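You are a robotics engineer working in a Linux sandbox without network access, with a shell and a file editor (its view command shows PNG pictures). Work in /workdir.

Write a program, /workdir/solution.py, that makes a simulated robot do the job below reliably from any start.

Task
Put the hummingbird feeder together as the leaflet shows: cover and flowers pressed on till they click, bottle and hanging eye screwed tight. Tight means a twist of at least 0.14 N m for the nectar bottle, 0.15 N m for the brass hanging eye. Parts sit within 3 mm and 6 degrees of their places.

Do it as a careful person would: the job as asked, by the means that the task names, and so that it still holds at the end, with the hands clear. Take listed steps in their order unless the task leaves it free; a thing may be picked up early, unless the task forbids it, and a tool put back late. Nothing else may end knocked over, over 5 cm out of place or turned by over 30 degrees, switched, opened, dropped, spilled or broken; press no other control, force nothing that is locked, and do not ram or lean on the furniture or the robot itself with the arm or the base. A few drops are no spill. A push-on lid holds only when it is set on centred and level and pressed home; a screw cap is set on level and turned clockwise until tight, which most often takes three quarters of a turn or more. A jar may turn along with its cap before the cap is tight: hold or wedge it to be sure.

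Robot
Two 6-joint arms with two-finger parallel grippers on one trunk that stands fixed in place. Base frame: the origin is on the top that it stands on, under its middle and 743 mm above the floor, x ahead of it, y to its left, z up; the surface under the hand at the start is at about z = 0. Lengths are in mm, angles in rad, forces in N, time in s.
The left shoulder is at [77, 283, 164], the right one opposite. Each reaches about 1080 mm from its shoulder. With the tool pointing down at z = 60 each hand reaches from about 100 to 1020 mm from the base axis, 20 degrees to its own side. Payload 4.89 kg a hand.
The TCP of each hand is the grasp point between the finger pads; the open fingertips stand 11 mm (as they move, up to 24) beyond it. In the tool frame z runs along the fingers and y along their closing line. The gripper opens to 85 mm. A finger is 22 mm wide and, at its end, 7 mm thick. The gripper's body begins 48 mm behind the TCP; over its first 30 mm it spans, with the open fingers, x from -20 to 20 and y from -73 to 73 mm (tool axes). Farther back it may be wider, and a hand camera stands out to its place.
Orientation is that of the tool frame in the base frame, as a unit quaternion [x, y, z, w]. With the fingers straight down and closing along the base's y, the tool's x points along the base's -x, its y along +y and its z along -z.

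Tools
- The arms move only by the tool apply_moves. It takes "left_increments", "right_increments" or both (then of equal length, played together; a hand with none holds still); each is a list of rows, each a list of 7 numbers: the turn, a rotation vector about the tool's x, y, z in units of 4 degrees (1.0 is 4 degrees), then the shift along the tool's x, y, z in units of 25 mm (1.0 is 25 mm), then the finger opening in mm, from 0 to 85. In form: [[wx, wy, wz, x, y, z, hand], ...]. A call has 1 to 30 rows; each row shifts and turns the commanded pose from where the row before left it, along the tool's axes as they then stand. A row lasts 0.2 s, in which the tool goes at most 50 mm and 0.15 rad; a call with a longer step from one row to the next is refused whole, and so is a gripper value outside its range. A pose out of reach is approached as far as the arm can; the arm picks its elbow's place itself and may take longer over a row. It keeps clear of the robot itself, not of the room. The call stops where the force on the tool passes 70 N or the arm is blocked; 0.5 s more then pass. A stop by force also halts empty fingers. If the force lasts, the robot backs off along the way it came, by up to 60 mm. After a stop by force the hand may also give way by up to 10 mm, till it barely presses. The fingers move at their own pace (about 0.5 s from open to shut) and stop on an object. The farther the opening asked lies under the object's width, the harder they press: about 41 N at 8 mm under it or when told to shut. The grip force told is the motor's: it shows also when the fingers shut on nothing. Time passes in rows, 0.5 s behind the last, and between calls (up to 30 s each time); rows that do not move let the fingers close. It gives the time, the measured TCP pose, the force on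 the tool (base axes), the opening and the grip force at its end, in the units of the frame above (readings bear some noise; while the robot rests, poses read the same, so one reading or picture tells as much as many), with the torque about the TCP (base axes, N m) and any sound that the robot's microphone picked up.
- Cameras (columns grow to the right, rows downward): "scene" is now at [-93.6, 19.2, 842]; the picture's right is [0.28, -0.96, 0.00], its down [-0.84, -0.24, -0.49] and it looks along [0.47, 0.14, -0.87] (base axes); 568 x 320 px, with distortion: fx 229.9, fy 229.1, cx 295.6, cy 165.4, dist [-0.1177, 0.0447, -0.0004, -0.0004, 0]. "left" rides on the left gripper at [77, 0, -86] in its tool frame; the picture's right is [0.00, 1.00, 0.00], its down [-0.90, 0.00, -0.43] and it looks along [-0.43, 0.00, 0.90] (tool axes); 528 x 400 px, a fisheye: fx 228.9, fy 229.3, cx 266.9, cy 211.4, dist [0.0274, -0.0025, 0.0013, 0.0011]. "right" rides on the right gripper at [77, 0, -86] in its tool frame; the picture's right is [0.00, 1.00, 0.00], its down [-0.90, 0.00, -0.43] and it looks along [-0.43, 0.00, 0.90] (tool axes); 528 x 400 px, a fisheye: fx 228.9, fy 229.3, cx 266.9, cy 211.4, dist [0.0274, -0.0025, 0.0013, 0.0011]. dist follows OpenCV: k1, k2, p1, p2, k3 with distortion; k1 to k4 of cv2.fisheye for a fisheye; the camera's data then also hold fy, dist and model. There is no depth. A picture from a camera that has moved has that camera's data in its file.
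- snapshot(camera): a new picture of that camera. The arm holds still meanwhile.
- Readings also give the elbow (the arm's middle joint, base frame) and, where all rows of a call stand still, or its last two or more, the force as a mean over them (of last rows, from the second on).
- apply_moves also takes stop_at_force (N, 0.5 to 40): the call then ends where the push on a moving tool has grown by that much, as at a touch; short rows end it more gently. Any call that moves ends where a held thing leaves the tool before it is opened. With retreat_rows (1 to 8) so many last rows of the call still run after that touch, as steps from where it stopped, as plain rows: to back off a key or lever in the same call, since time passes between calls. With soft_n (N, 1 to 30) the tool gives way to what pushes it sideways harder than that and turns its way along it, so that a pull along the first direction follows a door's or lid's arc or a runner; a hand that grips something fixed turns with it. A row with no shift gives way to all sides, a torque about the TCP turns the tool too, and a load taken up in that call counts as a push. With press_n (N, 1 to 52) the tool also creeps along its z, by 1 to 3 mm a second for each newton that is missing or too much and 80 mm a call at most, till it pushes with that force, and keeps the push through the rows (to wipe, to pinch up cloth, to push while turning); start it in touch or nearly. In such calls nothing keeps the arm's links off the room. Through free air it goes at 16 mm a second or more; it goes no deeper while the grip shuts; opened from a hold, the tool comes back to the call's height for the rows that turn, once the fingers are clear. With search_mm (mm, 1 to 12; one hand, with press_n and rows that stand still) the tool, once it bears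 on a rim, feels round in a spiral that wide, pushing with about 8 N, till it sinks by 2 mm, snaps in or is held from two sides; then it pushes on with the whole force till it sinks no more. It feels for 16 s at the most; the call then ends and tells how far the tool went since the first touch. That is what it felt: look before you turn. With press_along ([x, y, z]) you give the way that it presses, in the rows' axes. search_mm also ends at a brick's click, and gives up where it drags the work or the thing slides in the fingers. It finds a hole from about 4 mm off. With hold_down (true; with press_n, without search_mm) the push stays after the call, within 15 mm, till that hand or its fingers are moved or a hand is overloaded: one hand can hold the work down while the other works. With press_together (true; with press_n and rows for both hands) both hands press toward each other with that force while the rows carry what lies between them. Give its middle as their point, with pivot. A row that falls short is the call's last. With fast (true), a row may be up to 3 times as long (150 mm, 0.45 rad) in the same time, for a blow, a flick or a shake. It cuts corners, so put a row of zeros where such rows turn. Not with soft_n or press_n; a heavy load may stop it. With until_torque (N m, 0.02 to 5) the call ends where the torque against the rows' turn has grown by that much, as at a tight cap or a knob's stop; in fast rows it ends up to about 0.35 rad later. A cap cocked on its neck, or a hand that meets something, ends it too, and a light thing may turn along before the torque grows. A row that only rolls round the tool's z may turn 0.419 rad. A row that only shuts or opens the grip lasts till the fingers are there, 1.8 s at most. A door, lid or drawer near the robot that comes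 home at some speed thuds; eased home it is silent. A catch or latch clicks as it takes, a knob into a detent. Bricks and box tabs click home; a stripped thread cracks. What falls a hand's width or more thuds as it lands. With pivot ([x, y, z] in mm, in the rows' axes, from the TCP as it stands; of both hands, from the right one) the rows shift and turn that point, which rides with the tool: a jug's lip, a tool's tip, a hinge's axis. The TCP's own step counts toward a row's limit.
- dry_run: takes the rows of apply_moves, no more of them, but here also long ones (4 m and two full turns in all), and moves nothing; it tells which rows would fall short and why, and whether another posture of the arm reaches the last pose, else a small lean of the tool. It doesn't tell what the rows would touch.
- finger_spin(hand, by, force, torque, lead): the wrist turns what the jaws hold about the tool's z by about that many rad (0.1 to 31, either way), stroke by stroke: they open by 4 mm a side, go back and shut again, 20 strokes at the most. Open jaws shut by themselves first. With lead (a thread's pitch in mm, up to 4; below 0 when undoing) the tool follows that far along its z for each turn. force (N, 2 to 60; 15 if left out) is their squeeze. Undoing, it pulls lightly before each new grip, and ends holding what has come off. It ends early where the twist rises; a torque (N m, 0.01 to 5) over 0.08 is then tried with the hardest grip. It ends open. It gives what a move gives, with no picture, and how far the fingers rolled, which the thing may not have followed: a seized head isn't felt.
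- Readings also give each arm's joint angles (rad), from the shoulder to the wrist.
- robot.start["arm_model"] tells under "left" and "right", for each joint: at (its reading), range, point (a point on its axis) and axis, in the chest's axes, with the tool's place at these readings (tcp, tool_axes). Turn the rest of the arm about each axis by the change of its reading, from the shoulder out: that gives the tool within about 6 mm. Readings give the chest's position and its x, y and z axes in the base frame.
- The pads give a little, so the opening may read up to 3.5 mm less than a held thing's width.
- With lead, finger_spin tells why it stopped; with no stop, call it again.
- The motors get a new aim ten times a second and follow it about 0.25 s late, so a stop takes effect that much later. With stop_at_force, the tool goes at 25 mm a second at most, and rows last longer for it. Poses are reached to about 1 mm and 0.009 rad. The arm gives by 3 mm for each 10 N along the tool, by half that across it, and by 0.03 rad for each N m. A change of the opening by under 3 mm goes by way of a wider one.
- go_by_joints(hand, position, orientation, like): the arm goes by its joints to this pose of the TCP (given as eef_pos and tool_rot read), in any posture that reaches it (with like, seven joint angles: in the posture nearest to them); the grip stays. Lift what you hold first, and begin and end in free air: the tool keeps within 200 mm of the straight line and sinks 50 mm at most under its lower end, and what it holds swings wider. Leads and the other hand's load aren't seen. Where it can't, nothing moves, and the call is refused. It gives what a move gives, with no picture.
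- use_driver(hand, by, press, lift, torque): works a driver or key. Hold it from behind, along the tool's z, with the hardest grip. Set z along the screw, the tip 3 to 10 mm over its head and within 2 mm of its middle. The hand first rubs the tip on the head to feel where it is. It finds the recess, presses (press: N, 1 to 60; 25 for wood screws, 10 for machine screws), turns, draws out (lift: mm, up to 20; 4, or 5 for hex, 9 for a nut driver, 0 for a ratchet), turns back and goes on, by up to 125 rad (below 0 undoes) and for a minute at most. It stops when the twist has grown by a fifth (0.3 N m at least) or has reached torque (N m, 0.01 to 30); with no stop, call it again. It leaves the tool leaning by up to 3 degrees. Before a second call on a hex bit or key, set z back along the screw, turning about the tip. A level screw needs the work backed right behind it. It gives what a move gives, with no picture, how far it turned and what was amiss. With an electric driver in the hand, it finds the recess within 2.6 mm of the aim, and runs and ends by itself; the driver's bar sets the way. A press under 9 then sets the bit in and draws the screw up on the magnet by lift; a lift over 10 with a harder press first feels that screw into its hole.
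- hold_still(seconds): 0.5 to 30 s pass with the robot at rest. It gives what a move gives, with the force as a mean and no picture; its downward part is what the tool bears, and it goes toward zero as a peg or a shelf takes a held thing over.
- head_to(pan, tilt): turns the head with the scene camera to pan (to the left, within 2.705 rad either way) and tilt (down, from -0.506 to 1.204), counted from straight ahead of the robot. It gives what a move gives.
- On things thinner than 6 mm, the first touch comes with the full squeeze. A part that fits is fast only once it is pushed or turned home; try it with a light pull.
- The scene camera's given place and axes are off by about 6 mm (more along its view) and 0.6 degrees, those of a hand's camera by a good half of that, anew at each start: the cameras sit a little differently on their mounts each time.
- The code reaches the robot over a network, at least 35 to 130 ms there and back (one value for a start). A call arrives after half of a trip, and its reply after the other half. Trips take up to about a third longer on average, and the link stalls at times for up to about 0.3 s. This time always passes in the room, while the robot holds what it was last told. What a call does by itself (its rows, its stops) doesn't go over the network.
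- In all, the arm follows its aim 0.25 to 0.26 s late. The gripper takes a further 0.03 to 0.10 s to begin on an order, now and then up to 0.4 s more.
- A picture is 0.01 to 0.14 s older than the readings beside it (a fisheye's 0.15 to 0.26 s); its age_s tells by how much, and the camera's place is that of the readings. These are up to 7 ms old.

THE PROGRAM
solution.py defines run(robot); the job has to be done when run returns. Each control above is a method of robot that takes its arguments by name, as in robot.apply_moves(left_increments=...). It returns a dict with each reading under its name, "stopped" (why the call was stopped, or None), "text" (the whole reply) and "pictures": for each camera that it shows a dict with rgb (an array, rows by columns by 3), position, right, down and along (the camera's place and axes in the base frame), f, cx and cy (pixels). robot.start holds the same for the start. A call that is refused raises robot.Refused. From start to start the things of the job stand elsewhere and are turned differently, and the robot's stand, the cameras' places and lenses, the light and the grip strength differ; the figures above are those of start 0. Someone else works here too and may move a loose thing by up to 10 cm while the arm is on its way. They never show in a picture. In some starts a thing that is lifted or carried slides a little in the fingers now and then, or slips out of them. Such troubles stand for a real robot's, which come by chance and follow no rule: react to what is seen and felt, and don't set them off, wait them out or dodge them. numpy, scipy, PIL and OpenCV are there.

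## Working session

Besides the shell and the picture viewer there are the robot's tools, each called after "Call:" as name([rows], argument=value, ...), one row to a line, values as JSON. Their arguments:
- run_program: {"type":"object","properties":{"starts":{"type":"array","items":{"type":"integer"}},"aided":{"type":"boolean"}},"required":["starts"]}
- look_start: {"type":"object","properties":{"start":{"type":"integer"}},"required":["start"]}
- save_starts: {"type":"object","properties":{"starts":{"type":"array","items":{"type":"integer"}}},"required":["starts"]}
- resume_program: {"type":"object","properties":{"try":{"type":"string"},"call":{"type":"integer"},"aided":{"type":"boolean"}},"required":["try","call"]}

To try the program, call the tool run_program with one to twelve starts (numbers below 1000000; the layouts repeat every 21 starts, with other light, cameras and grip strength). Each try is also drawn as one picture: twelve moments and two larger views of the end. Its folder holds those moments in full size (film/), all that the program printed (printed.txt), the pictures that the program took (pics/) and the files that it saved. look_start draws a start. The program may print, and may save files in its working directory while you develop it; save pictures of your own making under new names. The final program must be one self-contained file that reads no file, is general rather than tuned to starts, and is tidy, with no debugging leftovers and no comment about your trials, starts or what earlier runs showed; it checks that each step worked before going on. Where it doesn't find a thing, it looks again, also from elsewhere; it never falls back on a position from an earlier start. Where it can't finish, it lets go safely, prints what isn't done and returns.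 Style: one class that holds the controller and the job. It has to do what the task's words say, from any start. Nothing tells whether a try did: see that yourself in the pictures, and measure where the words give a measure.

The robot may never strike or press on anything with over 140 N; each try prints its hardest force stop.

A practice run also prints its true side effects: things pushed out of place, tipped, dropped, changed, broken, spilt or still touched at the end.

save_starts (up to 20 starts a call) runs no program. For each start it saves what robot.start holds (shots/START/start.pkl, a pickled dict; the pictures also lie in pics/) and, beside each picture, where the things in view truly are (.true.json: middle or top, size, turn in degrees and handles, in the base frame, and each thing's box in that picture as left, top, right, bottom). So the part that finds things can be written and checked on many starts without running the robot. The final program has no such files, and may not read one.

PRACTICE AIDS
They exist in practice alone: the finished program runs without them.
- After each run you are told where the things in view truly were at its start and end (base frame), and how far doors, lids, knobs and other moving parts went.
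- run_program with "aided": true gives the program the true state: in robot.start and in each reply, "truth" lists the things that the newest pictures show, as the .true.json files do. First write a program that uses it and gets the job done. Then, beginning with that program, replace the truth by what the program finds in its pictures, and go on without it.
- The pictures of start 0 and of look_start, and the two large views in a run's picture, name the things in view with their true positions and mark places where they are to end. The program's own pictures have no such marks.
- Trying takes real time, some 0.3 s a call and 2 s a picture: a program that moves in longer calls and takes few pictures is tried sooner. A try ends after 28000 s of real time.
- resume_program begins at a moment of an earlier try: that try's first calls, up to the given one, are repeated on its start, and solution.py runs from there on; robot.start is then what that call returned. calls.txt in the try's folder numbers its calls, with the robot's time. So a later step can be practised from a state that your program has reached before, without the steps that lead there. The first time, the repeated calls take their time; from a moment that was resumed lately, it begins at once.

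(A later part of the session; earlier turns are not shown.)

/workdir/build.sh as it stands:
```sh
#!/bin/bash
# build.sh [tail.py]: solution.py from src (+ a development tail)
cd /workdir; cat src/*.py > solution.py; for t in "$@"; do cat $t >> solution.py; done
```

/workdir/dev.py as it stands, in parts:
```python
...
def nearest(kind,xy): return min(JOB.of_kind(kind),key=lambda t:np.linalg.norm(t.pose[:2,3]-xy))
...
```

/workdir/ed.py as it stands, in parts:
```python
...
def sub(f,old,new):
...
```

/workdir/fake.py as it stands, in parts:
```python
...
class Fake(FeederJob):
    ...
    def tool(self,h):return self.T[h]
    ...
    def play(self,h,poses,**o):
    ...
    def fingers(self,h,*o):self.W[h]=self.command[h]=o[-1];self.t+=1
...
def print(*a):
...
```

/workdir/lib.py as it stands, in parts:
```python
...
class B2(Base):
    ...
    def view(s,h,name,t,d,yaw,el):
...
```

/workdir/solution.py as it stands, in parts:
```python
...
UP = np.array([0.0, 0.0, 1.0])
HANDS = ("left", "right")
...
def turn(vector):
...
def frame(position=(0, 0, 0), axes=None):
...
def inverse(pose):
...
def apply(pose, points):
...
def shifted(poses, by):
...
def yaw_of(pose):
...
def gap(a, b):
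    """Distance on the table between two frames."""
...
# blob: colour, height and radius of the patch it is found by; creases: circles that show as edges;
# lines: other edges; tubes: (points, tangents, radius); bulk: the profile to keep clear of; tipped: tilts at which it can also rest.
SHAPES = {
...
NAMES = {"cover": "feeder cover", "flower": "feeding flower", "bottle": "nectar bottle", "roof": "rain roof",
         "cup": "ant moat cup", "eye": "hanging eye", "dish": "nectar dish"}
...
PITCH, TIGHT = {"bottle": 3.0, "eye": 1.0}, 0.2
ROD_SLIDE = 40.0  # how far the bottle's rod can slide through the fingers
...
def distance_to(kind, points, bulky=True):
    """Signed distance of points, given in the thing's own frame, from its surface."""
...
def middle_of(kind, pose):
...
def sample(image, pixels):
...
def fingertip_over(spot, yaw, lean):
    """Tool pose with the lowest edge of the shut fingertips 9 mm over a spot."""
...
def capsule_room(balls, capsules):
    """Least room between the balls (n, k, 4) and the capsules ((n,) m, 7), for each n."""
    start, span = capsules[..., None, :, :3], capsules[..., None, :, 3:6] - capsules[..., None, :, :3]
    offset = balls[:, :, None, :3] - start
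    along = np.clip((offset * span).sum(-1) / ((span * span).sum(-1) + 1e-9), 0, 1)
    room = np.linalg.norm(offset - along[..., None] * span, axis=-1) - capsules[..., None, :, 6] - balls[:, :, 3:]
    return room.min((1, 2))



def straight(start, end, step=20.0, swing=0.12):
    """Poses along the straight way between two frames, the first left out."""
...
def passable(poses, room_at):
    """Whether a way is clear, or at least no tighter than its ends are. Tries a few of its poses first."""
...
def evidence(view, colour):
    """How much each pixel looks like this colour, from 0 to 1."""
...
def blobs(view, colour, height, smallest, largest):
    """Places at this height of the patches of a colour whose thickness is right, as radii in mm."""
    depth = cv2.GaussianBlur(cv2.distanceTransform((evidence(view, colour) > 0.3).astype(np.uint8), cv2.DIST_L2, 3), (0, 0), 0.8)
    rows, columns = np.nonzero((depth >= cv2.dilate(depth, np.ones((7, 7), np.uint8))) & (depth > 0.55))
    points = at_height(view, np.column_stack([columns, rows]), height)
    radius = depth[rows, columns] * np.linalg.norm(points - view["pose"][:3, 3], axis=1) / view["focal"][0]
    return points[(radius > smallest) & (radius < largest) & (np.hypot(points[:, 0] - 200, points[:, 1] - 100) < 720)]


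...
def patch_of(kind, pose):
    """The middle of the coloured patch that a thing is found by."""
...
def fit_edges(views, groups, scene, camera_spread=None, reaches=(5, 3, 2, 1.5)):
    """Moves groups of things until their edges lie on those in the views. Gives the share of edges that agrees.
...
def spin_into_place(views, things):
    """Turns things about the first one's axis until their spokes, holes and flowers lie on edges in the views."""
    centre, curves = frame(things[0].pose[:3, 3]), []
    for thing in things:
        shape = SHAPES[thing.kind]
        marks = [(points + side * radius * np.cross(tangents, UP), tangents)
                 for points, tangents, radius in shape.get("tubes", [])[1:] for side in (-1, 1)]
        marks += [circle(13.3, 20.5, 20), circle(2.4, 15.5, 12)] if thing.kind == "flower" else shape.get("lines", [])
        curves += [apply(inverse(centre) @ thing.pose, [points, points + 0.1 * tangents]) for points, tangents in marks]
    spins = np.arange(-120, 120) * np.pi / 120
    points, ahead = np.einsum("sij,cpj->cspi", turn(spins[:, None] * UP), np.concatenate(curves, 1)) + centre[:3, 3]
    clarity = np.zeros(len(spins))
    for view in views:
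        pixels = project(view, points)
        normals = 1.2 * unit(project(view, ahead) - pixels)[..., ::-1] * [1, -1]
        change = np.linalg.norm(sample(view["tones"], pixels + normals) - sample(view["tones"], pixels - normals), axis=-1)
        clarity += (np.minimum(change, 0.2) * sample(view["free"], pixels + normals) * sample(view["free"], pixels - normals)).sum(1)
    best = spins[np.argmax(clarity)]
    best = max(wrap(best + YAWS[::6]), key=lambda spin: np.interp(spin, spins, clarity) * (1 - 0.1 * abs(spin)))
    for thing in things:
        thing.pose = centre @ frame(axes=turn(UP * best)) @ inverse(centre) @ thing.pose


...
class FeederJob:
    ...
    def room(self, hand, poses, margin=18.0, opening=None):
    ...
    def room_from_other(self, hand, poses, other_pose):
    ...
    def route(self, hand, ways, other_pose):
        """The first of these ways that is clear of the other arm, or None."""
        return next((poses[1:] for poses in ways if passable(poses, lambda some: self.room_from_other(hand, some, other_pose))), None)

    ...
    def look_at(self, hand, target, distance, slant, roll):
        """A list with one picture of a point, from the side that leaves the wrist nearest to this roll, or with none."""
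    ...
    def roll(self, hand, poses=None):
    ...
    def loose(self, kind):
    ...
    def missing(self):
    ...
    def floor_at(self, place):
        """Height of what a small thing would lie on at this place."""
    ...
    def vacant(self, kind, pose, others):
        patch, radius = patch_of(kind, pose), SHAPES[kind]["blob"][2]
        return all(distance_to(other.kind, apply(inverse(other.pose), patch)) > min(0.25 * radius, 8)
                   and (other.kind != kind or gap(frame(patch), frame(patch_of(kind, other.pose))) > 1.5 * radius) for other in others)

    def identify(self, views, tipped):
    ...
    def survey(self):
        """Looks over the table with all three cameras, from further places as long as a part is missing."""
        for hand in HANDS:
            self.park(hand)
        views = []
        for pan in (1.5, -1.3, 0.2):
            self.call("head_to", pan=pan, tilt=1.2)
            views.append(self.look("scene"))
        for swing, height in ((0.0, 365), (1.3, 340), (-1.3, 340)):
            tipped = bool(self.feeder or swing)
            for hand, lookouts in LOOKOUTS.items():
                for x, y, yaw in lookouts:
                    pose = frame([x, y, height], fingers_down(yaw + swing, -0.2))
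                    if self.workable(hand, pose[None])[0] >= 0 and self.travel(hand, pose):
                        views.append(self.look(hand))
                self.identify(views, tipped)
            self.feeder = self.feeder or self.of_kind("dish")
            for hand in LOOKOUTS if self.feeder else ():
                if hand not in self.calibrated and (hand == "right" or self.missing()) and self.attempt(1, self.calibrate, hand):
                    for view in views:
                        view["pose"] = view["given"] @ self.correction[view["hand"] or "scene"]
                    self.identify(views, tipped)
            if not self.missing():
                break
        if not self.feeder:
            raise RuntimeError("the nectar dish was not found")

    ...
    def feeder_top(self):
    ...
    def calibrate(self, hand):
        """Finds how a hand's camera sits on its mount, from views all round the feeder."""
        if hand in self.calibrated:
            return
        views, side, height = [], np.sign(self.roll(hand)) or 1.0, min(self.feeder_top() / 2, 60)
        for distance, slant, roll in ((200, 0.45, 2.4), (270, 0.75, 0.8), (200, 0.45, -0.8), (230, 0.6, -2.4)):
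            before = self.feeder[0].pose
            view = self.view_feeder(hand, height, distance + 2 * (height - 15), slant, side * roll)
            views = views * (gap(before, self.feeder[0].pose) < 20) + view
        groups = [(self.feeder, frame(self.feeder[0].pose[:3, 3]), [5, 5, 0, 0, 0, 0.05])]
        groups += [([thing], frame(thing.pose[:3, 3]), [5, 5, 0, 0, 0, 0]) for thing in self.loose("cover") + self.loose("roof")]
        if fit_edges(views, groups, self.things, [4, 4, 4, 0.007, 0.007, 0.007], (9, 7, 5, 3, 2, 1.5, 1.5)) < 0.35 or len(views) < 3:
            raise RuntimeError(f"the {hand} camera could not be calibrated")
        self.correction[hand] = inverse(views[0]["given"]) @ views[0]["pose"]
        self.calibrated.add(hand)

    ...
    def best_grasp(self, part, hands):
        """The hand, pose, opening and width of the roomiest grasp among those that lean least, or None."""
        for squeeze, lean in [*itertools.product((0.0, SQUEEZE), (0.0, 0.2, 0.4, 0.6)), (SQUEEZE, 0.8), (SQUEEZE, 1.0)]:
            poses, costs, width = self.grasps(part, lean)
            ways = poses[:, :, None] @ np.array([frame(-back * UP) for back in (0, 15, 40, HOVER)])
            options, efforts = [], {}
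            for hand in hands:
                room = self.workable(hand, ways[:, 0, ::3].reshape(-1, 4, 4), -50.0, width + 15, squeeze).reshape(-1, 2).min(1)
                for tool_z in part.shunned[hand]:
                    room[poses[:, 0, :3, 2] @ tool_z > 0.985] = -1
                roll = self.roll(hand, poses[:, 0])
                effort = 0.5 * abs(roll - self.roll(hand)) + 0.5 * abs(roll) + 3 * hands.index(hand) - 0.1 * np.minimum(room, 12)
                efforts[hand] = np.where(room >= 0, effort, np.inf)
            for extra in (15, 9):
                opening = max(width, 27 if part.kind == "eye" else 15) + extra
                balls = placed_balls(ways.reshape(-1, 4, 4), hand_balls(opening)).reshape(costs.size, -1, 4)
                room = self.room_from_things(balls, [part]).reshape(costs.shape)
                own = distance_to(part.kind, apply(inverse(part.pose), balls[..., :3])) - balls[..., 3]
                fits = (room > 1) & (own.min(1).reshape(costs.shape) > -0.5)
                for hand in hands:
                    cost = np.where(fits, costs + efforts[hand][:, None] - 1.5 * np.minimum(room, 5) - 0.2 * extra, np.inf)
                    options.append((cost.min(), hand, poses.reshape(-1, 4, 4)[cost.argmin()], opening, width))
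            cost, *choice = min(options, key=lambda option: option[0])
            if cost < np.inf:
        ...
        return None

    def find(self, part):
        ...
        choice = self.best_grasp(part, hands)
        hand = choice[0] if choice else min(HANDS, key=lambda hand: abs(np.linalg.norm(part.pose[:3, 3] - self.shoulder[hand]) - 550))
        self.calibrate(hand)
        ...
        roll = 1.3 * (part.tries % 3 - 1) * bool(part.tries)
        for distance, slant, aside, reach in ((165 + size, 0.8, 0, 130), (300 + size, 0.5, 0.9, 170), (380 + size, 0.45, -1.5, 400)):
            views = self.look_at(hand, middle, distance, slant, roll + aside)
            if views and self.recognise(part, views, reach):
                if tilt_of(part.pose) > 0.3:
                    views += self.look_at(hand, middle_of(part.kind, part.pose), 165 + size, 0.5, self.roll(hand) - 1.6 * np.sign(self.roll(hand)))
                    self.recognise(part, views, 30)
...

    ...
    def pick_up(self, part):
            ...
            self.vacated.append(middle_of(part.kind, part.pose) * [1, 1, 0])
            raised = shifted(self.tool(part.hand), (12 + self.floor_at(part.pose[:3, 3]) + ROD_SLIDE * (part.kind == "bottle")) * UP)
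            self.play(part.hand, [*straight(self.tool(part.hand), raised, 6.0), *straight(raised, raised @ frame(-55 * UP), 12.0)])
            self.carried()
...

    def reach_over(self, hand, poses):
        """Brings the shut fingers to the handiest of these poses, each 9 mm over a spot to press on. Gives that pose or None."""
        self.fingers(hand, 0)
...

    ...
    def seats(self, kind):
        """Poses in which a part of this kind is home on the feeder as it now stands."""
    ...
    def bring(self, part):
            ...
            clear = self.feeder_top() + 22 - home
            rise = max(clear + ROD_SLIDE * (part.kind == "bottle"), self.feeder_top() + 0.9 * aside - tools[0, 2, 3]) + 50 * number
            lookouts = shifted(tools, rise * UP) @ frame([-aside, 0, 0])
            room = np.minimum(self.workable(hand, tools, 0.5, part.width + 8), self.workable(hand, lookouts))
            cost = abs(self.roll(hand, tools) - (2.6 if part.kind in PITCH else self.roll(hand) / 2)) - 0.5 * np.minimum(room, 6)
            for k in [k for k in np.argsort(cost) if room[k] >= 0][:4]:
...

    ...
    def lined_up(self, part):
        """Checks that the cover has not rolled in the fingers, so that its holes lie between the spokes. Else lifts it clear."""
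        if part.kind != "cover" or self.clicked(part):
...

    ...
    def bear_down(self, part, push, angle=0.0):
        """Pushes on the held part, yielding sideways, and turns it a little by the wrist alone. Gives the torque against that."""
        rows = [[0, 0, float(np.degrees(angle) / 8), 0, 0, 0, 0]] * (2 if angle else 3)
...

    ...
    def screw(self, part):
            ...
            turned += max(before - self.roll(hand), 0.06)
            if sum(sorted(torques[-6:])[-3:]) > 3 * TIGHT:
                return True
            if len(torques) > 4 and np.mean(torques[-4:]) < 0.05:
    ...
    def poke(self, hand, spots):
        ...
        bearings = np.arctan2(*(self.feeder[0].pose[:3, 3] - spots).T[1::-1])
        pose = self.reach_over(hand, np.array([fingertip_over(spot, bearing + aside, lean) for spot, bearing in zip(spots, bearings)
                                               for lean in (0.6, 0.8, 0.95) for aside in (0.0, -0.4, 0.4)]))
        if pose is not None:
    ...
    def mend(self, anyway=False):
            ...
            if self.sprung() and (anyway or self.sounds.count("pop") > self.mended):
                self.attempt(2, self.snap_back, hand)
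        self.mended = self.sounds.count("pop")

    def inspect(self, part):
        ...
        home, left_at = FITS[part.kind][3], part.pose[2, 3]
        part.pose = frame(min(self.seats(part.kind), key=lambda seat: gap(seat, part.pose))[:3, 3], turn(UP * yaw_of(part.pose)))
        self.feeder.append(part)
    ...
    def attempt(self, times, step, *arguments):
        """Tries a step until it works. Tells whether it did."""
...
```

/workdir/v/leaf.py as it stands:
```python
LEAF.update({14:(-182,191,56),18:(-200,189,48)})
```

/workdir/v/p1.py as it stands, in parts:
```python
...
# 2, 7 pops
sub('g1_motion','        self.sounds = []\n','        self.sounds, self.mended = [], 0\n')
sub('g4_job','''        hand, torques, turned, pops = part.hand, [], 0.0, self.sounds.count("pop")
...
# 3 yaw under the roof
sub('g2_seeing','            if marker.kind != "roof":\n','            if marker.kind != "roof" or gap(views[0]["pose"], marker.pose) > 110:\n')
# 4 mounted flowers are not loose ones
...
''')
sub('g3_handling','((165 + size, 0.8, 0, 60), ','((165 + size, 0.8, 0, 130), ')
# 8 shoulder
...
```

```bash
cd /workdir && python3 - <<'E'
exec(open('ed.py').read())
sub('b_parts','''# lines: other edges; tubes: (points, tangents, radius); bulk: the profile to keep clear of; tipped: tilts at which it can also rest.''',
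'''# lines: other edges; tubes: (points, tangents, radius); blurred: heights from which a side shows no sharp outline;
# bulk: the profile to keep clear of; tipped: tilts at which it can also rest.''')
sub('e_vision','''    depth = cv2.GaussianBlur(cv2.distanceTransform((evidence(view, colour) > 0.3).astype(np.uint8), cv2.DIST_L2, 3), (0, 0), 0.8)''',
'''    mask = (evidence(view, colour) > 0.3).astype(np.uint8)
    depth = cv2.GaussianBlur(cv2.distanceTransform(mask, cv2.DIST_L2, 3), (0, 0), 0.8)''')
sub('f_edges','''        clarity += (np.minimum(change, 0.2) * sample(view["free"], pixels + normals) * sample(view["free"], pixels - normals)).sum(1)''',
'''        free = sample(view["free"], pixels + normals) * sample(view["free"], pixels - normals)
        clarity += (np.minimum(change, 0.2) * free).sum(1)''')
sub('g1_motion','''        return next((poses[1:] for poses in ways if passable(poses, lambda some: self.room_from_other(hand, some, other_pose))), None)''',
'''        for poses in ways:
            if passable(poses, lambda some: self.room_from_other(hand, some, other_pose)):
                return poses[1:]
        return None''')
sub('g2_seeing','''        return all(distance_to(other.kind, apply(inverse(other.pose), patch)) > min(0.25 * radius, 8)
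                   and (other.kind != kind or gap(frame(patch), frame(patch_of(kind, other.pose))) > 1.5 * radius) for other in others)''',
'''        return all(distance_to(other.kind, apply(inverse(other.pose), patch)) > min(0.25 * radius, 8)
                   and (other.kind != kind or gap(frame(patch), frame(patch_of(kind, other.pose))) > 1.5 * radius)
                   for other in others)''')
sub('g2_seeing','''                if hand not in self.calibrated and (hand == "right" or self.missing()) and self.attempt(1, self.calibrate, hand):''',
'''                needed = hand not in self.calibrated and (hand == "right" or self.missing())
                if needed and self.attempt(1, self.calibrate, hand):''')
sub('g2_seeing','''        groups += [([thing], frame(thing.pose[:3, 3]), [5, 5, 0, 0, 0, 0]) for thing in self.loose("cover") + self.loose("roof")]
        if fit_edges(views, groups, self.things, [4, 4, 4, 0.007, 0.007, 0.007], (9, 7, 5, 3, 2, 1.5, 1.5)) < 0.35 or len(views) < 3:''',
'''        for thing in self.loose("cover") + self.loose("roof"):
            groups.append(([thing], frame(thing.pose[:3, 3]), [5, 5, 0, 0, 0, 0]))
        agreement = fit_edges(views, groups, self.things, [4, 4, 4, 0.007, 0.007, 0.007], (9, 7, 5, 3, 2, 1.5, 1.5))
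        if agreement < 0.35 or len(views) < 3:''')
sub('g3_handling','''                effort = 0.5 * abs(roll - self.roll(hand)) + 0.5 * abs(roll) + 3 * hands.index(hand) - 0.1 * np.minimum(room, 12)''',
'''                effort = (abs(roll - self.roll(hand)) + abs(roll)) / 2 + 3 * hands.index(hand) - 0.1 * np.minimum(room, 12)''')
sub('g3_handling','''        hand = choice[0] if choice else min(HANDS, key=lambda hand: abs(np.linalg.norm(part.pose[:3, 3] - self.shoulder[hand]) - 550))''',
'''        by_reach = min(HANDS, key=lambda hand: abs(np.linalg.norm(part.pose[:3, 3] - self.shoulder[hand]) - 550))
        hand = choice[0] if choice else by_reach''')
sub('g3_handling','''        for distance, slant, aside, reach in ((165 + size, 0.8, 0, 130), (300 + size, 0.5, 0.9, 170), (380 + size, 0.45, -1.5, 400)):
            views = self.look_at(hand, middle, distance, slant, roll + aside)''',
'''        for distance, slant, aside, reach in ((165, 0.8, 0, 130), (300, 0.5, 0.9, 170), (380, 0.45, -1.5, 400)):
            views = self.look_at(hand, middle, distance + size, slant, roll + aside)''')
sub('g3_handling','''                    views += self.look_at(hand, middle_of(part.kind, part.pose), 165 + size, 0.5, self.roll(hand) - 1.6 * np.sign(self.roll(hand)))''',
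'''                    crosswise = self.roll(hand) - 1.6 * np.sign(self.roll(hand))
                    views += self.look_at(hand, middle_of(part.kind, part.pose), 165 + size, 0.5, crosswise)''')
sub('g3_handling','''            raised = shifted(self.tool(part.hand), (12 + self.floor_at(part.pose[:3, 3]) + ROD_SLIDE * (part.kind == "bottle")) * UP)
            self.play(part.hand, [*straight(self.tool(part.hand), raised, 6.0), *straight(raised, raised @ frame(-55 * UP), 12.0)])''',
'''            start = self.tool(part.hand)
            raised = shifted(start, (12 + self.floor_at(part.pose[:3, 3]) + ROD_SLIDE * (part.kind == "bottle")) * UP)
            self.play(part.hand, [*straight(start, raised, 6.0), *straight(raised, raised @ frame(-55 * UP), 12.0)])''')
sub('g3_handling','''each 9 mm over a spot to press on. Gives that pose or None."""''','''each just over a spot to press on. Gives it, or None."""''')
sub('g4_job','''            rise = max(clear + ROD_SLIDE * (part.kind == "bottle"), self.feeder_top() + 0.9 * aside - tools[0, 2, 3]) + 50 * number
            lookouts = shifted(tools, rise * UP) @ frame([-aside, 0, 0])''',
'''            rise = max(clear + ROD_SLIDE * (part.kind == "bottle"), self.feeder_top() + 0.9 * aside - tools[0, 2, 3])
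            lookouts = shifted(tools, (rise + 50 * number) * UP) @ frame([-aside, 0, 0])''')
sub('g4_job','''            cost = abs(self.roll(hand, tools) - (2.6 if part.kind in PITCH else self.roll(hand) / 2)) - 0.5 * np.minimum(room, 6)''',
'''            roll = 2.6 if part.kind in PITCH else self.roll(hand) / 2
            cost = abs(self.roll(hand, tools) - roll) - 0.5 * np.minimum(room, 6)''')
sub('g4_job','''"""Checks that the cover has not rolled in the fingers, so that its holes lie between the spokes. Else lifts it clear."""''',
'''"""Whether the cover's holes lie midway between the perch's spokes. Lifts it clear if it has rolled in the fingers."""''')
sub('g4_job','''and turns it a little by the wrist alone. Gives the torque against that."""''','''and turns it a little by the wrist alone. Gives the torque."""''')
sub('g4_job','''        pose = self.reach_over(hand, np.array([fingertip_over(spot, bearing + aside, lean) for spot, bearing in zip(spots, bearings)
                                               for lean in (0.6, 0.8, 0.95) for aside in (0.0, -0.4, 0.4)]))''',
'''        poses = [fingertip_over(spot, bearing + aside, lean) for spot, bearing in zip(spots, bearings)
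                 for lean in (0.6, 0.8, 0.95) for aside in (0.0, -0.4, 0.4)]
        pose = self.reach_over(hand, np.array(poses))''')
sub('g4_job','''        part.pose = frame(min(self.seats(part.kind), key=lambda seat: gap(seat, part.pose))[:3, 3], turn(UP * yaw_of(part.pose)))''',
'''        nearest = min(self.seats(part.kind), key=lambda seat: gap(seat, part.pose))
        part.pose = frame(nearest[:3, 3], turn(UP * yaw_of(part.pose)))''')
sub('g4_job','''            if sum(sorted(torques[-6:])[-3:]) > 3 * TIGHT:
                return True''','''            torque = sum(sorted(torques[-6:])[-3:]) / 3
            if torque > TIGHT:
                print(f"The {NAMES[part.kind]} holds against {torque:.2f} N m.")
                return True''')
sub('g4_job','''                self.attempt(2, self.snap_back, hand)
''','''                print("A snap joint has sprung open. Pressing it home again.")
                self.attempt(2, self.snap_back, hand)
''')
sub('d_arm','''    return room.min((1, 2))



def''','''    return room.min((1, 2))


def''')
E
./build.sh; python3 - <<'E'
import re
s=open('/workdir/solution.py').read()
for m in re.finditer(r'\n{4,}',s):print('4+ newlines at',s[:m.start()].count('\n'))
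for m in re.finditer(r'[^\n]\n\n# ----',s):print('1 blank at',s[:m.start()].count('\n'))
E
awk 'length>128{print FNR": "$0}' solution.py; export OMP_NUM_THREADS=1; timeout 400 python3 fake.py 0 5 7 14 2>&1 | tail
```

```text
4+ newlines at 77
1 blank at 312
0 t621 cpu8 coR flR flR flR flL boR roR11 cuR eyR
5 t711 cpu8 coR flR flR flR flR cuR23 h-0 >(267,377) eyR23 h-0 >(458,47) boR roL cuR eyR
7 t731 cpu10 coR flR flL32 h3 >(437,4) flR flR25 h0 >(497,25) flR flR cuR23 h0 >(93,192) boR roL cuR eyL
14 t626 cpu5 coR flR flR11 flR flR cuR23 h0 >(363,-70) eyR34 h0 >(196,-92) boR roR cuR eyR
```

```bash
cd /workdir && python3 - <<'E'
s=open('src/a_head.py').read().rstrip('\n')+'\n';open('src/a_head.py','w').write(s)
s=open('src/b_parts.py').read().lstrip('\n');open('src/b_parts.py','w').write('\n\n'+s)
s=open('src/d_arm.py').read().lstrip('\n');open('src/d_arm.py','w').write('\n\n'+s)
E
./build.sh; python3 - <<'E'
import re,ast,collections
s=open('/workdir/solution.py').read()
for m in re.finditer(r'\n{4,}',s):print('4+ newlines at',s[:m.start()].count('\n'))
for m in re.finditer(r'[^\n]\n\n# ----',s):print('1 blank at',s[:m.start()].count('\n'))
t=ast.parse(s);use=collections.Counter()
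for n in ast.walk(t):
    if isinstance(n,ast.Name) and isinstance(n.ctx,ast.Load):use[n.id]+=1
    if isinstance(n,ast.Attribute) and isinstance(n.ctx,ast.Load):use[n.attr]+=1
for n in ast.walk(t):
    if isinstance(n,ast.FunctionDef) and not use[n.name]:print('unused fn',n.name)
    if isinstance(n,ast.Name) and isinstance(n.ctx,ast.Store) and not use[n.id] and n.id!='_':print('unused',n.id,n.lineno)
    if isinstance(n,ast.Attribute) and isinstance(n.ctx,ast.Store) and not use[n.attr]:print('unused attr',n.attr,n.lineno)
E
tail -5 solution.py; rm -f log.txt
```

```text
unused fn __init__
            self.attempt(2, self.park, hand)


def run(robot):
    FeederJob(robot).run()
```

Call:
run_program(starts=[200,201,202,203,204,205,206,207,208,209,210,211])

```text
start 200: the program ran to its end; ended at 747 s after 410 calls; force stops 0; side effects: none; picture: runs/048_start200/film.png
truly, at the start (base frame, mm): nectar dish middle [280.0, 91.0, 15.0], turned -90.0 degrees; copper rain roof middle [380.0, 577.0, 18.0], turned 56.0 degrees; feeder cover middle [345.0, 317.0, 14.0], turned -101.0 degrees; feeding flower middle [448.0, 66.0, 10.0], turned 65.0 degrees; feeding flower middle [222.0, -172.0, 10.0], turned 166.0 degrees; feeding flower middle [352.0, -91.0, 10.0], turned 14.0 degrees; feeding flower middle [172.0, -50.0, 10.0], turned -90.0 degrees; nectar bottle middle [500.0, -128.0, 96.0], turned -80.0 degrees; brass hanging eye middle [103.0, 226.0, 23.0], turned 138.0 degrees; leaflet middle [629.0, 403.0, 133.0], turned -97.0 degrees; drying block middle [417.0, -127.0, 10.0], turned -110.0 degrees
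truly, at the end (base frame, mm): nectar dish middle [267.0, 93.0, 15.0], turned -121.0 degrees; copper rain roof middle [268.0, 94.0, 174.0], turned -53.0 degrees; ant moat cup middle [267.0, 94.0, 205.0], turned 103.0 degrees; feeder cover middle [267.0, 93.0, 37.0], turned -120.0 degrees; feeding flower middle [290.0, 133.0, 36.0], turned 51.0 degrees; feeding flower middle [307.0, 70.0, 36.0], turned 166.0 degrees; feeding flower middle [227.0, 116.0, 36.0], turned 29.0 degrees; feeding flower middle [244.0, 54.0, 36.0], turned -151.0 degrees; nectar bottle middle [267.0, 93.0, 130.0], turned 70.0 degrees; brass hanging eye middle [267.0, 94.0, 242.0], turned 152.0 degrees
Trying again: the ant moat cup slipped out of the fingers
The nectar bottle holds against 0.21 N m.
The hanging eye holds against 0.21 N m.
The feeder is put together.

start 201: the program ran to its end; ended at 718 s after 395 calls; force stops 0; side effects: none; picture: runs/048_start201/film.png
truly, at the start (base frame, mm): nectar dish middle [225.0, 140.0, 15.0], turned -6.0 degrees; copper rain roof middle [259.0, 588.0, 18.0], turned 156.0 degrees; ant moat cup middle [431.0, 563.0, 14.0], turned 116.0 degrees; feeder cover middle [301.0, 333.0, 14.0], turned -103.0 degrees; feeding flower middle [204.0, -31.0, 10.0], turned 92.0 degrees; feeding flower middle [293.0, -192.0, 10.0], turned -113.0 degrees; feeding flower middle [425.0, -60.0, 10.0], turned -158.0 degrees; feeding flower middle [204.0, -93.0, 10.0], turned 168.0 degrees; nectar bottle middle [373.0, 87.0, 96.0], turned -164.0 degrees; brass hanging eye middle [509.0, 181.0, 23.0], turned 84.0 degrees; drying block middle [305.0, -65.0, 10.0], turned -90.0 degrees; leaflet middle [642.0, 438.0, 133.0], turned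 -84.0 degrees
truly, at the end (base frame, mm): nectar dish middle [240.0, 139.0, 15.0], turned -52.0 degrees; copper rain roof middle [240.0, 139.0, 174.0], turned 25.0 degrees; ant moat cup middle [241.0, 139.0, 205.0], turned 15.0 degrees; feeder cover middle [240.0, 139.0, 37.0], turned -142.0 degrees; feeding flower middle [204.0, 110.0, 36.0], turned 54.0 degrees; feeding flower middle [211.0, 175.0, 36.0], turned -119.0 degrees; feeding flower middle [268.0, 103.0, 36.0], turned 166.0 degrees; feeding flower middle [276.0, 168.0, 36.0], turned 147.0 degrees; nectar bottle middle [240.0, 139.0, 130.0], turned -50.0 degrees; brass hanging eye middle [240.0, 139.0, 242.0], turned 157.0 degrees
The nectar bottle holds against 0.22 N m.
The hanging eye holds against 0.23 N m.
The feeder is put together.

start 202: the program ran to its end; ended at 737 s after 368 calls; force stops 0; side effects: none; picture: runs/048_start202/film.png
truly, at the start (base frame, mm): nectar dish middle [331.0, 151.0, 15.0], turned -98.0 degrees; copper rain roof middle [352.0, 649.0, 18.0], turned -150.0 degrees; ant moat cup middle [176.0, 377.0, 14.0], turned 50.0 degrees; feeder cover middle [337.0, 372.0, 14.0], turned 115.0 degrees; feeding flower middle [213.0, -198.0, 10.0], turned 163.0 degrees; feeding flower middle [175.0, 109.0, 10.0], turned -22.0 degrees; feeding flower middle [271.0, -208.0, 10.0], turned 60.0 degrees; feeding flower middle [409.0, -119.0, 10.0], turned 150.0 degrees; nectar bottle middle [165.0, -52.0, 96.0], turned -22.0 degrees; brass hanging eye middle [323.0, 497.0, 23.0], turned 111.0 degrees; leaflet middle [597.0, 312.0, 133.0], turned -97.0 degrees; drying block middle [305.0, -65.0, 10.0], turned -90.0 degrees
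truly, at the end (base frame, mm): nectar dish middle [330.0, 133.0, 15.0], turned -129.0 degrees; copper rain roof middle [330.0, 134.0, 174.0], turned 98.0 degrees; ant moat cup middle [330.0, 134.0, 205.0], turned 7.0 degrees; feeder cover middle [330.0, 133.0, 37.0], turned 51.0 degrees; feeding flower middle [295.0, 163.0, 36.0], turned 154.0 degrees; feeding flower middle [301.0, 98.0, 36.0], turned -77.0 degrees; feeding flower middle [366.0, 104.0, 36.0], turned 51.0 degrees; nectar bottle middle [330.0, 133.0, 130.0], turned 90.0 degrees; brass hanging eye middle [330.0, 134.0, 242.0], turned 67.0 degrees
The nectar bottle holds against 0.22 N m.
The hanging eye holds against 0.22 N m.
The feeder is put together.

start 203: the program ran to its end; ended at 711 s after 372 calls; force stops 0; side effects: none; picture: runs/048_start203/film.png
truly, at the start (base frame, mm): nectar dish middle [253.0, 121.0, 15.0], turned 44.0 degrees; copper rain roof middle [-108.0, -119.0, 18.0], turned -65.0 degrees; ant moat cup middle [96.0, -238.0, 14.0], turned 167.0 degrees; feeder cover middle [153.0, -80.0, 14.0], turned -43.0 degrees; feeding flower middle [321.0, 361.0, 10.0], turned -142.0 degrees; feeding flower middle [494.0, 334.0, 10.0], turned -127.0 degrees; feeding flower middle [182.0, 250.0, 10.0], turned -121.0 degrees; feeding flower middle [332.0, 4.0, 10.0], turned 106.0 degrees; nectar bottle middle [463.0, 81.0, 96.0], turned 166.0 degrees; brass hanging eye middle [117.0, 21.0, 23.0], turned 53.0 degrees; drying block middle [396.0, 262.0, 10.0], turned 45.0 degrees
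truly, at the end (base frame, mm): nectar dish middle [258.0, 120.0, 15.0], turned 21.0 degrees; copper rain roof middle [258.0, 120.0, 174.0], turned -137.0 degrees; ant moat cup middle [258.0, 119.0, 205.0], turned 155.0 degrees; feeder cover middle [258.0, 120.0, 37.0], turned -69.0 degrees; feeding flower middle [241.0, 163.0, 36.0], turned -135.0 degrees; feeding flower middle [275.0, 77.0, 36.0], turned -106.0 degrees; feeding flower middle [301.0, 137.0, 36.0], turned 154.0 degrees; feeding flower middle [215.0, 103.0, 36.0], turned 98.0 degrees; nectar bottle middle [258.0, 120.0, 130.0], turned -49.0 degrees; brass hanging eye middle [258.0, 120.0, 242.0], turned 159.0 degrees
The nectar bottle holds against 0.22 N m.
The hanging eye holds against 0.21 N m.
The feeder is put together.

start 204: the program ran to its end; ended at 692 s after 368 calls; force stops 0; side effects: none; picture: runs/048_start204/film.png
truly, at the start (base frame, mm): nectar dish middle [260.0, 30.0, 15.0], turned 142.0 degrees; copper rain roof middle [-163.0, -289.0, 18.0], turned 141.0 degrees; ant moat cup middle [233.0, -179.0, 14.0], turned 33.0 degrees; feeder cover middle [78.0, -121.0, 14.0], turned 45.0 degrees; feeding flower middle [525.0, 138.0, 10.0], turned 14.0 degrees; feeding flower middle [319.0, 206.0, 10.0], turned 98.0 degrees; feeding flower middle [361.0, 251.0, 10.0], turned 118.0 degrees; feeding flower middle [298.0, 274.0, 10.0], turned 75.0 degrees; nectar bottle middle [422.0, -68.0, 96.0], turned 32.0 degrees; brass hanging eye middle [107.0, -11.0, 23.0], turned 148.0 degrees; drying block middle [407.0, 189.0, 10.0], turned 44.0 degrees
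truly, at the end (base frame, mm): nectar dish middle [260.0, 31.0, 15.0], turned 118.0 degrees; copper rain roof middle [260.0, 31.0, 174.0], turned 89.0 degrees; ant moat cup middle [260.0, 30.0, 205.0], turned 67.0 degrees; feeder cover middle [260.0, 31.0, 37.0], turned 28.0 degrees; feeding flower middle [281.0, -10.0, 36.0], turned -48.0 degrees; feeding flower middle [238.0, 72.0, 36.0], turned 36.0 degrees; feeding flower middle [300.0, 53.0, 36.0], turned 55.0 degrees; feeding flower middle [219.0, 10.0, 36.0], turned 43.0 degrees; nectar bottle middle [260.0, 31.0, 130.0], turned -176.0 degrees; brass hanging eye middle [260.0, 31.0, 242.0], turned -14.0 degrees
The nectar bottle holds against 0.24 N m.
The hanging eye holds against 0.21 N m.
The feeder is put together.

start 205: the program ran to its end; ended at 751 s after 409 calls; force stops 0; side effects: none; picture: runs/048_start205/film.png
truly, at the start (base frame, mm): nectar dish middle [271.0, 154.0, 15.0], turned 94.0 degrees; copper rain roof middle [242.0, 495.0, 18.0], turned 87.0 degrees; ant moat cup middle [473.0, 290.0, 14.0], turned 101.0 degrees; feeder cover middle [305.0, 340.0, 14.0], turned -90.0 degrees; feeding flower middle [434.0, 163.0, 10.0], turned 140.0 degrees; feeding flower middle [258.0, -159.0, 12.0], turned 134.0 degrees; feeding flower middle [434.0, 110.0, 10.0], turned -39.0 degrees; feeding flower middle [170.0, -74.0, 10.0], turned 26.0 degrees; nectar bottle middle [456.0, -64.0, 96.0], turned 101.0 degrees; brass hanging eye middle [126.0, 260.0, 23.0], turned -140.0 degrees; leaflet middle [657.0, 361.0, 133.0], turned -86.0 degrees; drying block middle [335.0, -59.0, 10.0], turned -96.0 degrees
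truly, at the end (base frame, mm): nectar dish middle [272.0, 160.0, 15.0], turned 70.0 degrees; copper rain roof middle [272.0, 160.0, 174.0], turned -91.0 degrees; ant moat cup middle [272.0, 159.0, 205.0], turned 93.0 degrees; feeder cover middle [271.0, 160.0, 37.0], turned -110.0 degrees; feeding flower middle [315.0, 144.0, 36.0], turned 121.0 degrees; feeding flower middle [256.0, 117.0, 36.0], turned 117.0 degrees; feeding flower middle [287.0, 203.0, 36.0], turned -44.0 degrees; feeding flower middle [228.0, 176.0, 36.0], turned 35.0 degrees; nectar bottle middle [271.0, 160.0, 130.0], turned -113.0 degrees; brass hanging eye middle [272.0, 160.0, 242.0], turned -18.0 degrees
The nectar bottle holds against 0.21 N m.
The hanging eye holds against 0.21 N m.
The feeder is put together.

start 206: the program ran to its end; ended at 789 s after 400 calls; force stops 0; side effects: none; picture: runs/048_start206/film.png
truly, at the start (base frame, mm): nectar dish middle [302.0, 158.0, 15.0], turned 87.0 degrees; copper rain roof middle [210.0, 519.0, 18.0], turned 4.0 degrees; ant moat cup middle [122.0, 187.0, 14.0], turned 113.0 degrees; feeder cover middle [305.0, 341.0, 14.0], turned 84.0 degrees; feeding flower middle [323.0, -192.0, 10.0], turned 43.0 degrees; feeding flower middle [420.0, -23.0, 10.0], turned -159.0 degrees; feeding flower middle [202.0, -183.0, 10.0], turned -62.0 degrees; feeding flower middle [205.0, -63.0, 10.0], turned -54.0 degrees; nectar bottle middle [454.0, 169.0, 96.0], turned 53.0 degrees; brass hanging eye middle [329.0, 480.0, 23.0], turned -139.0 degrees; leaflet middle [587.0, 459.0, 133.0], turned -96.0 degrees; drying block middle [305.0, -65.0, 10.0], turned -90.0 degrees
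truly, at the end (base frame, mm): nectar dish middle [297.0, 150.0, 15.0], turned 49.0 degrees; copper rain roof middle [297.0, 150.0, 174.0], turned 158.0 degrees; ant moat cup middle [297.0, 150.0, 205.0], turned 68.0 degrees; feeder cover middle [297.0, 150.0, 37.0], turned 50.0 degrees; feeding flower middle [267.0, 115.0, 36.0], turned 37.0 degrees; feeding flower middle [332.0, 120.0, 36.0], turned -55.0 degrees; feeding flower middle [262.0, 179.0, 36.0], turned -72.0 degrees; feeding flower middle [327.0, 185.0, 36.0], turned -79.0 degrees; nectar bottle middle [297.0, 150.0, 130.0], turned 179.0 degrees; brass hanging eye middle [297.0, 149.0, 242.0], turned -116.0 degrees
Trying again: the feeder cover slipped out of the fingers
Trying again: the fingers did not shut on the feeding flower
The nectar bottle holds against 0.22 N m.
The hanging eye holds against 0.22 N m.
The feeder is put together.

start 207: the program ran to its end; ended at 663 s after 353 calls; force stops 0; side effects: none; picture: runs/048_start207/film.png
truly, at the start (base frame, mm): nectar dish middle [239.0, 29.0, 15.0], turned 41.0 degrees; copper rain roof middle [-82.0, -186.0, 18.0], turned -23.0 degrees; ant moat cup middle [292.0, -239.0, 14.0], turned -138.0 degrees; feeder cover middle [95.0, -106.0, 14.0], turned 43.0 degrees; feeding flower middle [385.0, 304.0, 10.0], turned 35.0 degrees; feeding flower middle [503.0, 103.0, 10.0], turned -86.0 degrees; feeding flower middle [273.0, 235.0, 10.0], turned 158.0 degrees; feeding flower middle [400.0, 65.0, 10.0], turned -73.0 degrees; nectar bottle middle [584.0, 211.0, 96.0], turned -131.0 degrees; brass hanging eye middle [97.0, 138.0, 23.0], turned -139.0 degrees; drying block middle [396.0, 204.0, 10.0],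 turned 46.0 degrees
truly, at the end (base frame, mm): nectar dish middle [228.0, 31.0, 15.0], turned 26.0 degrees; copper rain roof middle [228.0, 32.0, 174.0], turned -64.0 degrees; ant moat cup middle [227.0, 32.0, 205.0], turned -103.0 degrees; feeder cover middle [228.0, 31.0, 37.0], turned 26.0 degrees; feeding flower middle [248.0, -10.0, 36.0], turned -29.0 degrees; feeding flower middle [208.0, 72.0, 36.0], turned -60.0 degrees; feeding flower middle [269.0, 51.0, 36.0], turned 139.0 degrees; feeding flower middle [186.0, 11.0, 36.0], turned -64.0 degrees; nectar bottle middle [228.0, 31.0, 130.0], turned 15.0 degrees; brass hanging eye middle [228.0, 31.0, 242.0], turned -19.0 degrees
The nectar bottle holds against 0.22 N m.
The hanging eye holds against 0.21 N m.
The feeder is put together.

start 208: the program ran to its end; ended at 798 s after 412 calls; force stops 0; side effects: none; picture: runs/048_start208/film.png
truly, at the start (base frame, mm): nectar dish middle [317.0, 170.0, 15.0], turned -89.0 degrees; copper rain roof middle [267.0, 649.0, 18.0], turned -145.0 degrees; feeder cover middle [302.0, 395.0, 14.0], turned 100.0 degrees; feeding flower middle [191.0, 145.0, 10.0], turned -157.0 degrees; feeding flower middle [406.0, -102.0, 10.0], turned 111.0 degrees; feeding flower middle [253.0, -214.0, 10.0], turned -2.0 degrees; feeding flower middle [403.0, 22.0, 10.0], turned -81.0 degrees; nectar bottle middle [159.0, -49.0, 96.0], turned 163.0 degrees; brass hanging eye middle [444.0, 445.0, 23.0], turned -30.0 degrees; leaflet middle [663.0, 373.0, 133.0], turned -95.0 degrees; drying block middle [305.0, -65.0, 10.0], turned -90.0 degrees
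truly, at the end (base frame, mm): nectar dish middle [327.0, 167.0, 15.0], turned -135.0 degrees; copper rain roof middle [327.0, 166.0, 174.0], turned 91.0 degrees; ant moat cup middle [327.0, 166.0, 205.0], turned -125.0 degrees; feeder cover middle [327.0, 167.0, 37.0], turned 45.0 degrees; feeding flower middle [360.0, 199.0, 36.0], turned 144.0 degrees; feeding flower middle [359.0, 134.0, 36.0], turned 81.0 degrees; feeding flower middle [295.0, 199.0, 36.0], turned 0.0 degrees; feeding flower middle [294.0, 134.0, 36.0], turned -112.0 degrees; nectar bottle middle [327.0, 167.0, 130.0], turned -107.0 degrees; brass hanging eye middle [327.0, 167.0, 242.0], turned 134.0 degrees
Trying again: the feeding flower is not home yet
The nectar bottle holds against 0.23 N m.
The hanging eye holds against 0.22 N m.
The feeder is put together.

start 209: the program ran to its end; ended at 677 s after 339 calls; force stops 0; side effects: none; picture: runs/048_start209/film.png
truly, at the start (base frame, mm): nectar dish middle [318.0, 149.0, 15.0], turned -100.0 degrees; copper rain roof middle [279.0, 582.0, 18.0], turned -77.0 degrees; ant moat cup middle [389.0, 307.0, 14.0], turned -155.0 degrees; feeder cover middle [113.0, 262.0, 14.0], turned 87.0 degrees; feeding flower middle [173.0, 96.0, 10.0], turned -49.0 degrees; feeding flower middle [457.0, 171.0, 10.0], turned 23.0 degrees; feeding flower middle [164.0, -46.0, 10.0], turned -107.0 degrees; feeding flower middle [426.0, -56.0, 10.0], turned -13.0 degrees; nectar bottle middle [182.0, -161.0, 96.0], turned 108.0 degrees; brass hanging eye middle [483.0, 306.0, 23.0], turned -36.0 degrees; leaflet middle [630.0, 373.0, 133.0], turned -89.0 degrees; drying block middle [305.0, -65.0, 10.0], turned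 -90.0 degrees
truly, at the end (base frame, mm): nectar dish middle [328.0, 143.0, 15.0], turned -108.0 degrees; copper rain roof middle [328.0, 143.0, 174.0], turned 167.0 degrees; ant moat cup middle [328.0, 143.0, 205.0], turned -146.0 degrees; feeder cover middle [328.0, 144.0, 37.0], turned 72.0 degrees; feeding flower middle [342.0, 188.0, 36.0], turned -45.0 degrees; feeding flower middle [314.0, 100.0, 36.0], turned 20.0 degrees; feeding flower middle [284.0, 158.0, 36.0], turned 176.0 degrees; feeding flower middle [372.0, 130.0, 36.0], turned -15.0 degrees; nectar bottle middle [328.0, 144.0, 130.0], turned -89.0 degrees; brass hanging eye middle [328.0, 144.0, 242.0], turned -12.0 degrees
The nectar bottle holds against 0.21 N m.
The hanging eye holds against 0.20 N m.
The feeder is put together.

start 210: the program ran to its end; ended at 691 s after 356 calls; force stops 0; side effects: none; picture: runs/048_start210/film.png
truly, at the start (base frame, mm): nectar dish middle [300.0, 100.0, 15.0], turned -178.0 degrees; copper rain roof middle [276.0, 480.0, 18.0], turned -10.0 degrees; ant moat cup middle [151.0, 200.0, 14.0], turned -59.0 degrees; feeder cover middle [296.0, 287.0, 14.0], turned -81.0 degrees; feeding flower middle [166.0, 84.0, 10.0], turned 171.0 degrees; feeding flower middle [379.0, -200.0, 10.0], turned -152.0 degrees; feeding flower middle [211.0, -217.0, 10.0], turned 135.0 degrees; feeding flower middle [172.0, 0.0, 10.0], turned 2.0 degrees; nectar bottle middle [524.0, -2.0, 96.0], turned 149.0 degrees; brass hanging eye middle [452.0, 306.0, 23.0], turned 78.0 degrees; leaflet middle [613.0, 370.0, 133.0], turned -98.0 degrees; drying block middle [305.0, -115.0, 10.0], turned -90.0 degrees
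truly, at the end (base frame, mm): nectar dish middle [298.0, 100.0, 15.0], turned 165.0 degrees; copper rain roof middle [299.0, 101.0, 174.0], turned -56.0 degrees; ant moat cup middle [298.0, 100.0, 205.0], turned -92.0 degrees; feeder cover middle [299.0, 100.0, 37.0], turned -104.0 degrees; feeding flower middle [287.0, 55.0, 36.0], turned 126.0 degrees; feeding flower middle [343.0, 88.0, 36.0], turned -122.0 degrees; feeding flower middle [254.0, 111.0, 36.0], turned 136.0 degrees; feeding flower middle [310.0, 144.0, 36.0], turned -11.0 degrees; nectar bottle middle [299.0, 100.0, 130.0], turned -60.0 degrees; brass hanging eye middle [298.0, 100.0, 242.0], turned 168.0 degrees
The nectar bottle holds against 0.22 N m.
The hanging eye holds against 0.21 N m.
The feeder is put together.

start 211: the program ran to its end; ended at 813 s after 435 calls; force stops 0; side effects: none; picture: runs/048_start211/film.png
truly, at the start (base frame, mm): nectar dish middle [218.0, 139.0, 15.0], turned 179.0 degrees; copper rain roof middle [308.0, 609.0, 18.0], turned 80.0 degrees; ant moat cup middle [212.0, 277.0, 14.0], turned 3.0 degrees; feeder cover middle [306.0, 410.0, 14.0], turned -47.0 degrees; feeding flower middle [445.0, 243.0, 10.0], turned -92.0 degrees; feeding flower middle [186.0, -133.0, 10.0], turned 70.0 degrees; feeding flower middle [382.0, 113.0, 10.0], turned 125.0 degrees; feeding flower middle [376.0, -5.0, 12.0], turned 78.0 degrees; nectar bottle middle [459.0, -40.0, 96.0], turned 5.0 degrees; brass hanging eye middle [447.0, 461.0, 23.0], turned 96.0 degrees; drying block middle [297.0, -69.0, 10.0], turned -82.0 degrees
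truly, at the end (base frame, mm): nectar dish middle [215.0, 129.0, 15.0], turned 145.0 degrees; copper rain roof middle [215.0, 129.0, 174.0], turned -50.0 degrees; ant moat cup middle [215.0, 128.0, 205.0], turned -24.0 degrees; feeder cover middle [215.0, 128.0, 37.0], turned -125.0 degrees; feeding flower middle [253.0, 102.0, 36.0], turned -127.0 degrees; feeding flower middle [178.0, 154.0, 36.0], turned -11.0 degrees; feeding flower middle [189.0, 91.0, 36.0], turned 106.0 degrees; feeding flower middle [242.0, 166.0, 36.0], turned 85.0 degrees; nectar bottle middle [215.0, 128.0, 130.0], turned 151.0 degrees; brass hanging eye middle [216.0, 129.0, 242.0], turned 57.0 degrees
Trying again: the fingers did not shut on the feeding flower
The nectar bottle holds against 0.21 N m.
The hanging eye holds against 0.22 N m.
The feeder is put together.
```

View /workdir/runs/048_start202/film.png

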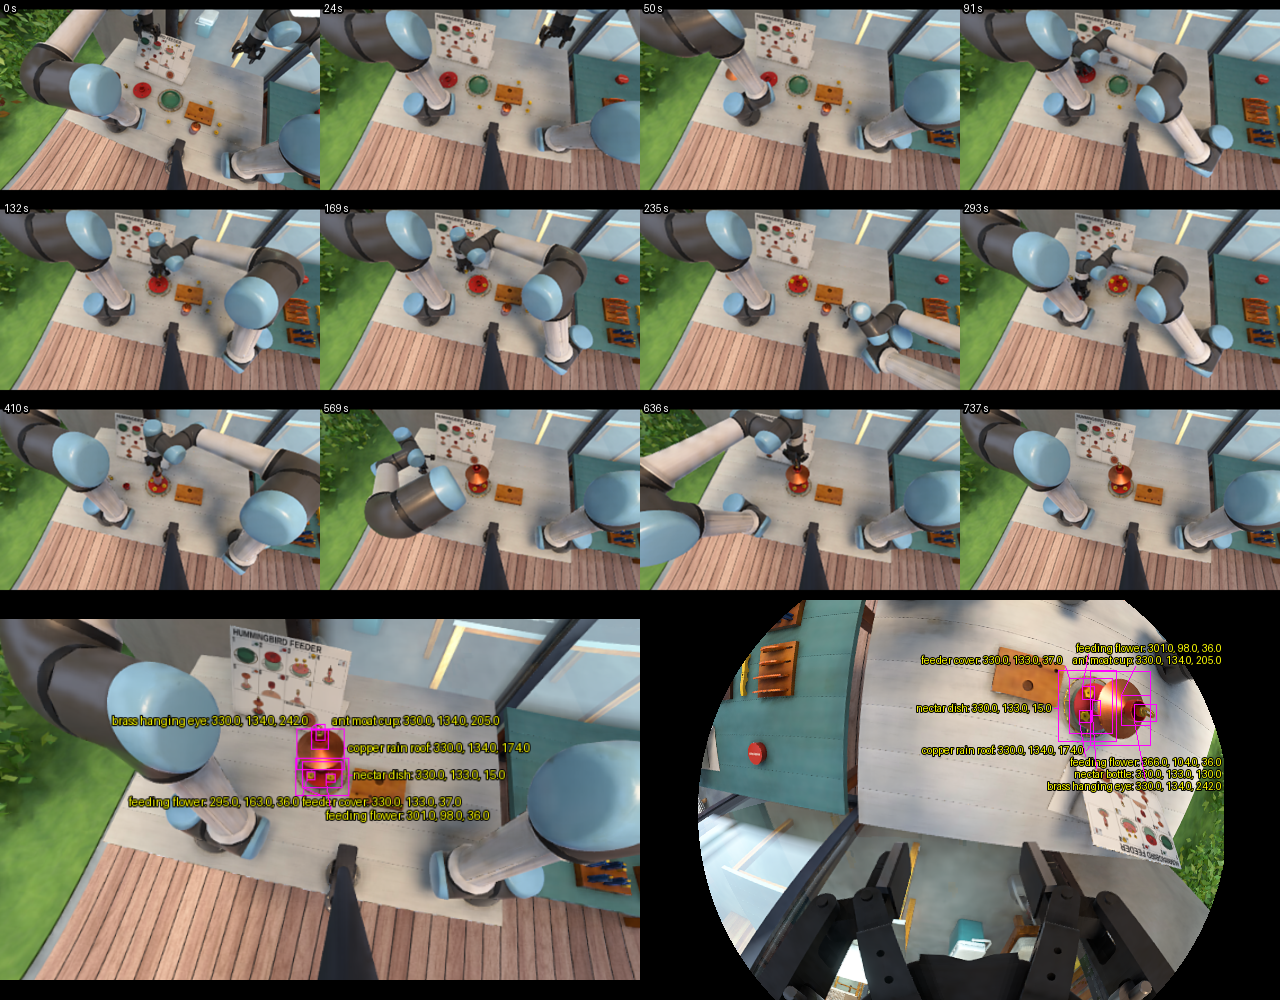

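```bash
cd /workdir && cp solution.py v/solution_048.py; ls runs/048_start202/pics | tail -5; ls runs/048_start202/film
```

```text
391_left.png
399_left.json
399_left.png
415_left.json
415_left.png
00_0s.png
01_24s.png
02_50s.png
03_91s.png
04_132s.png
05_169s.png
06_235s.png
07_293s.png
08_410s.png
09_569s.png
10_636s.png
11_737s.png
```

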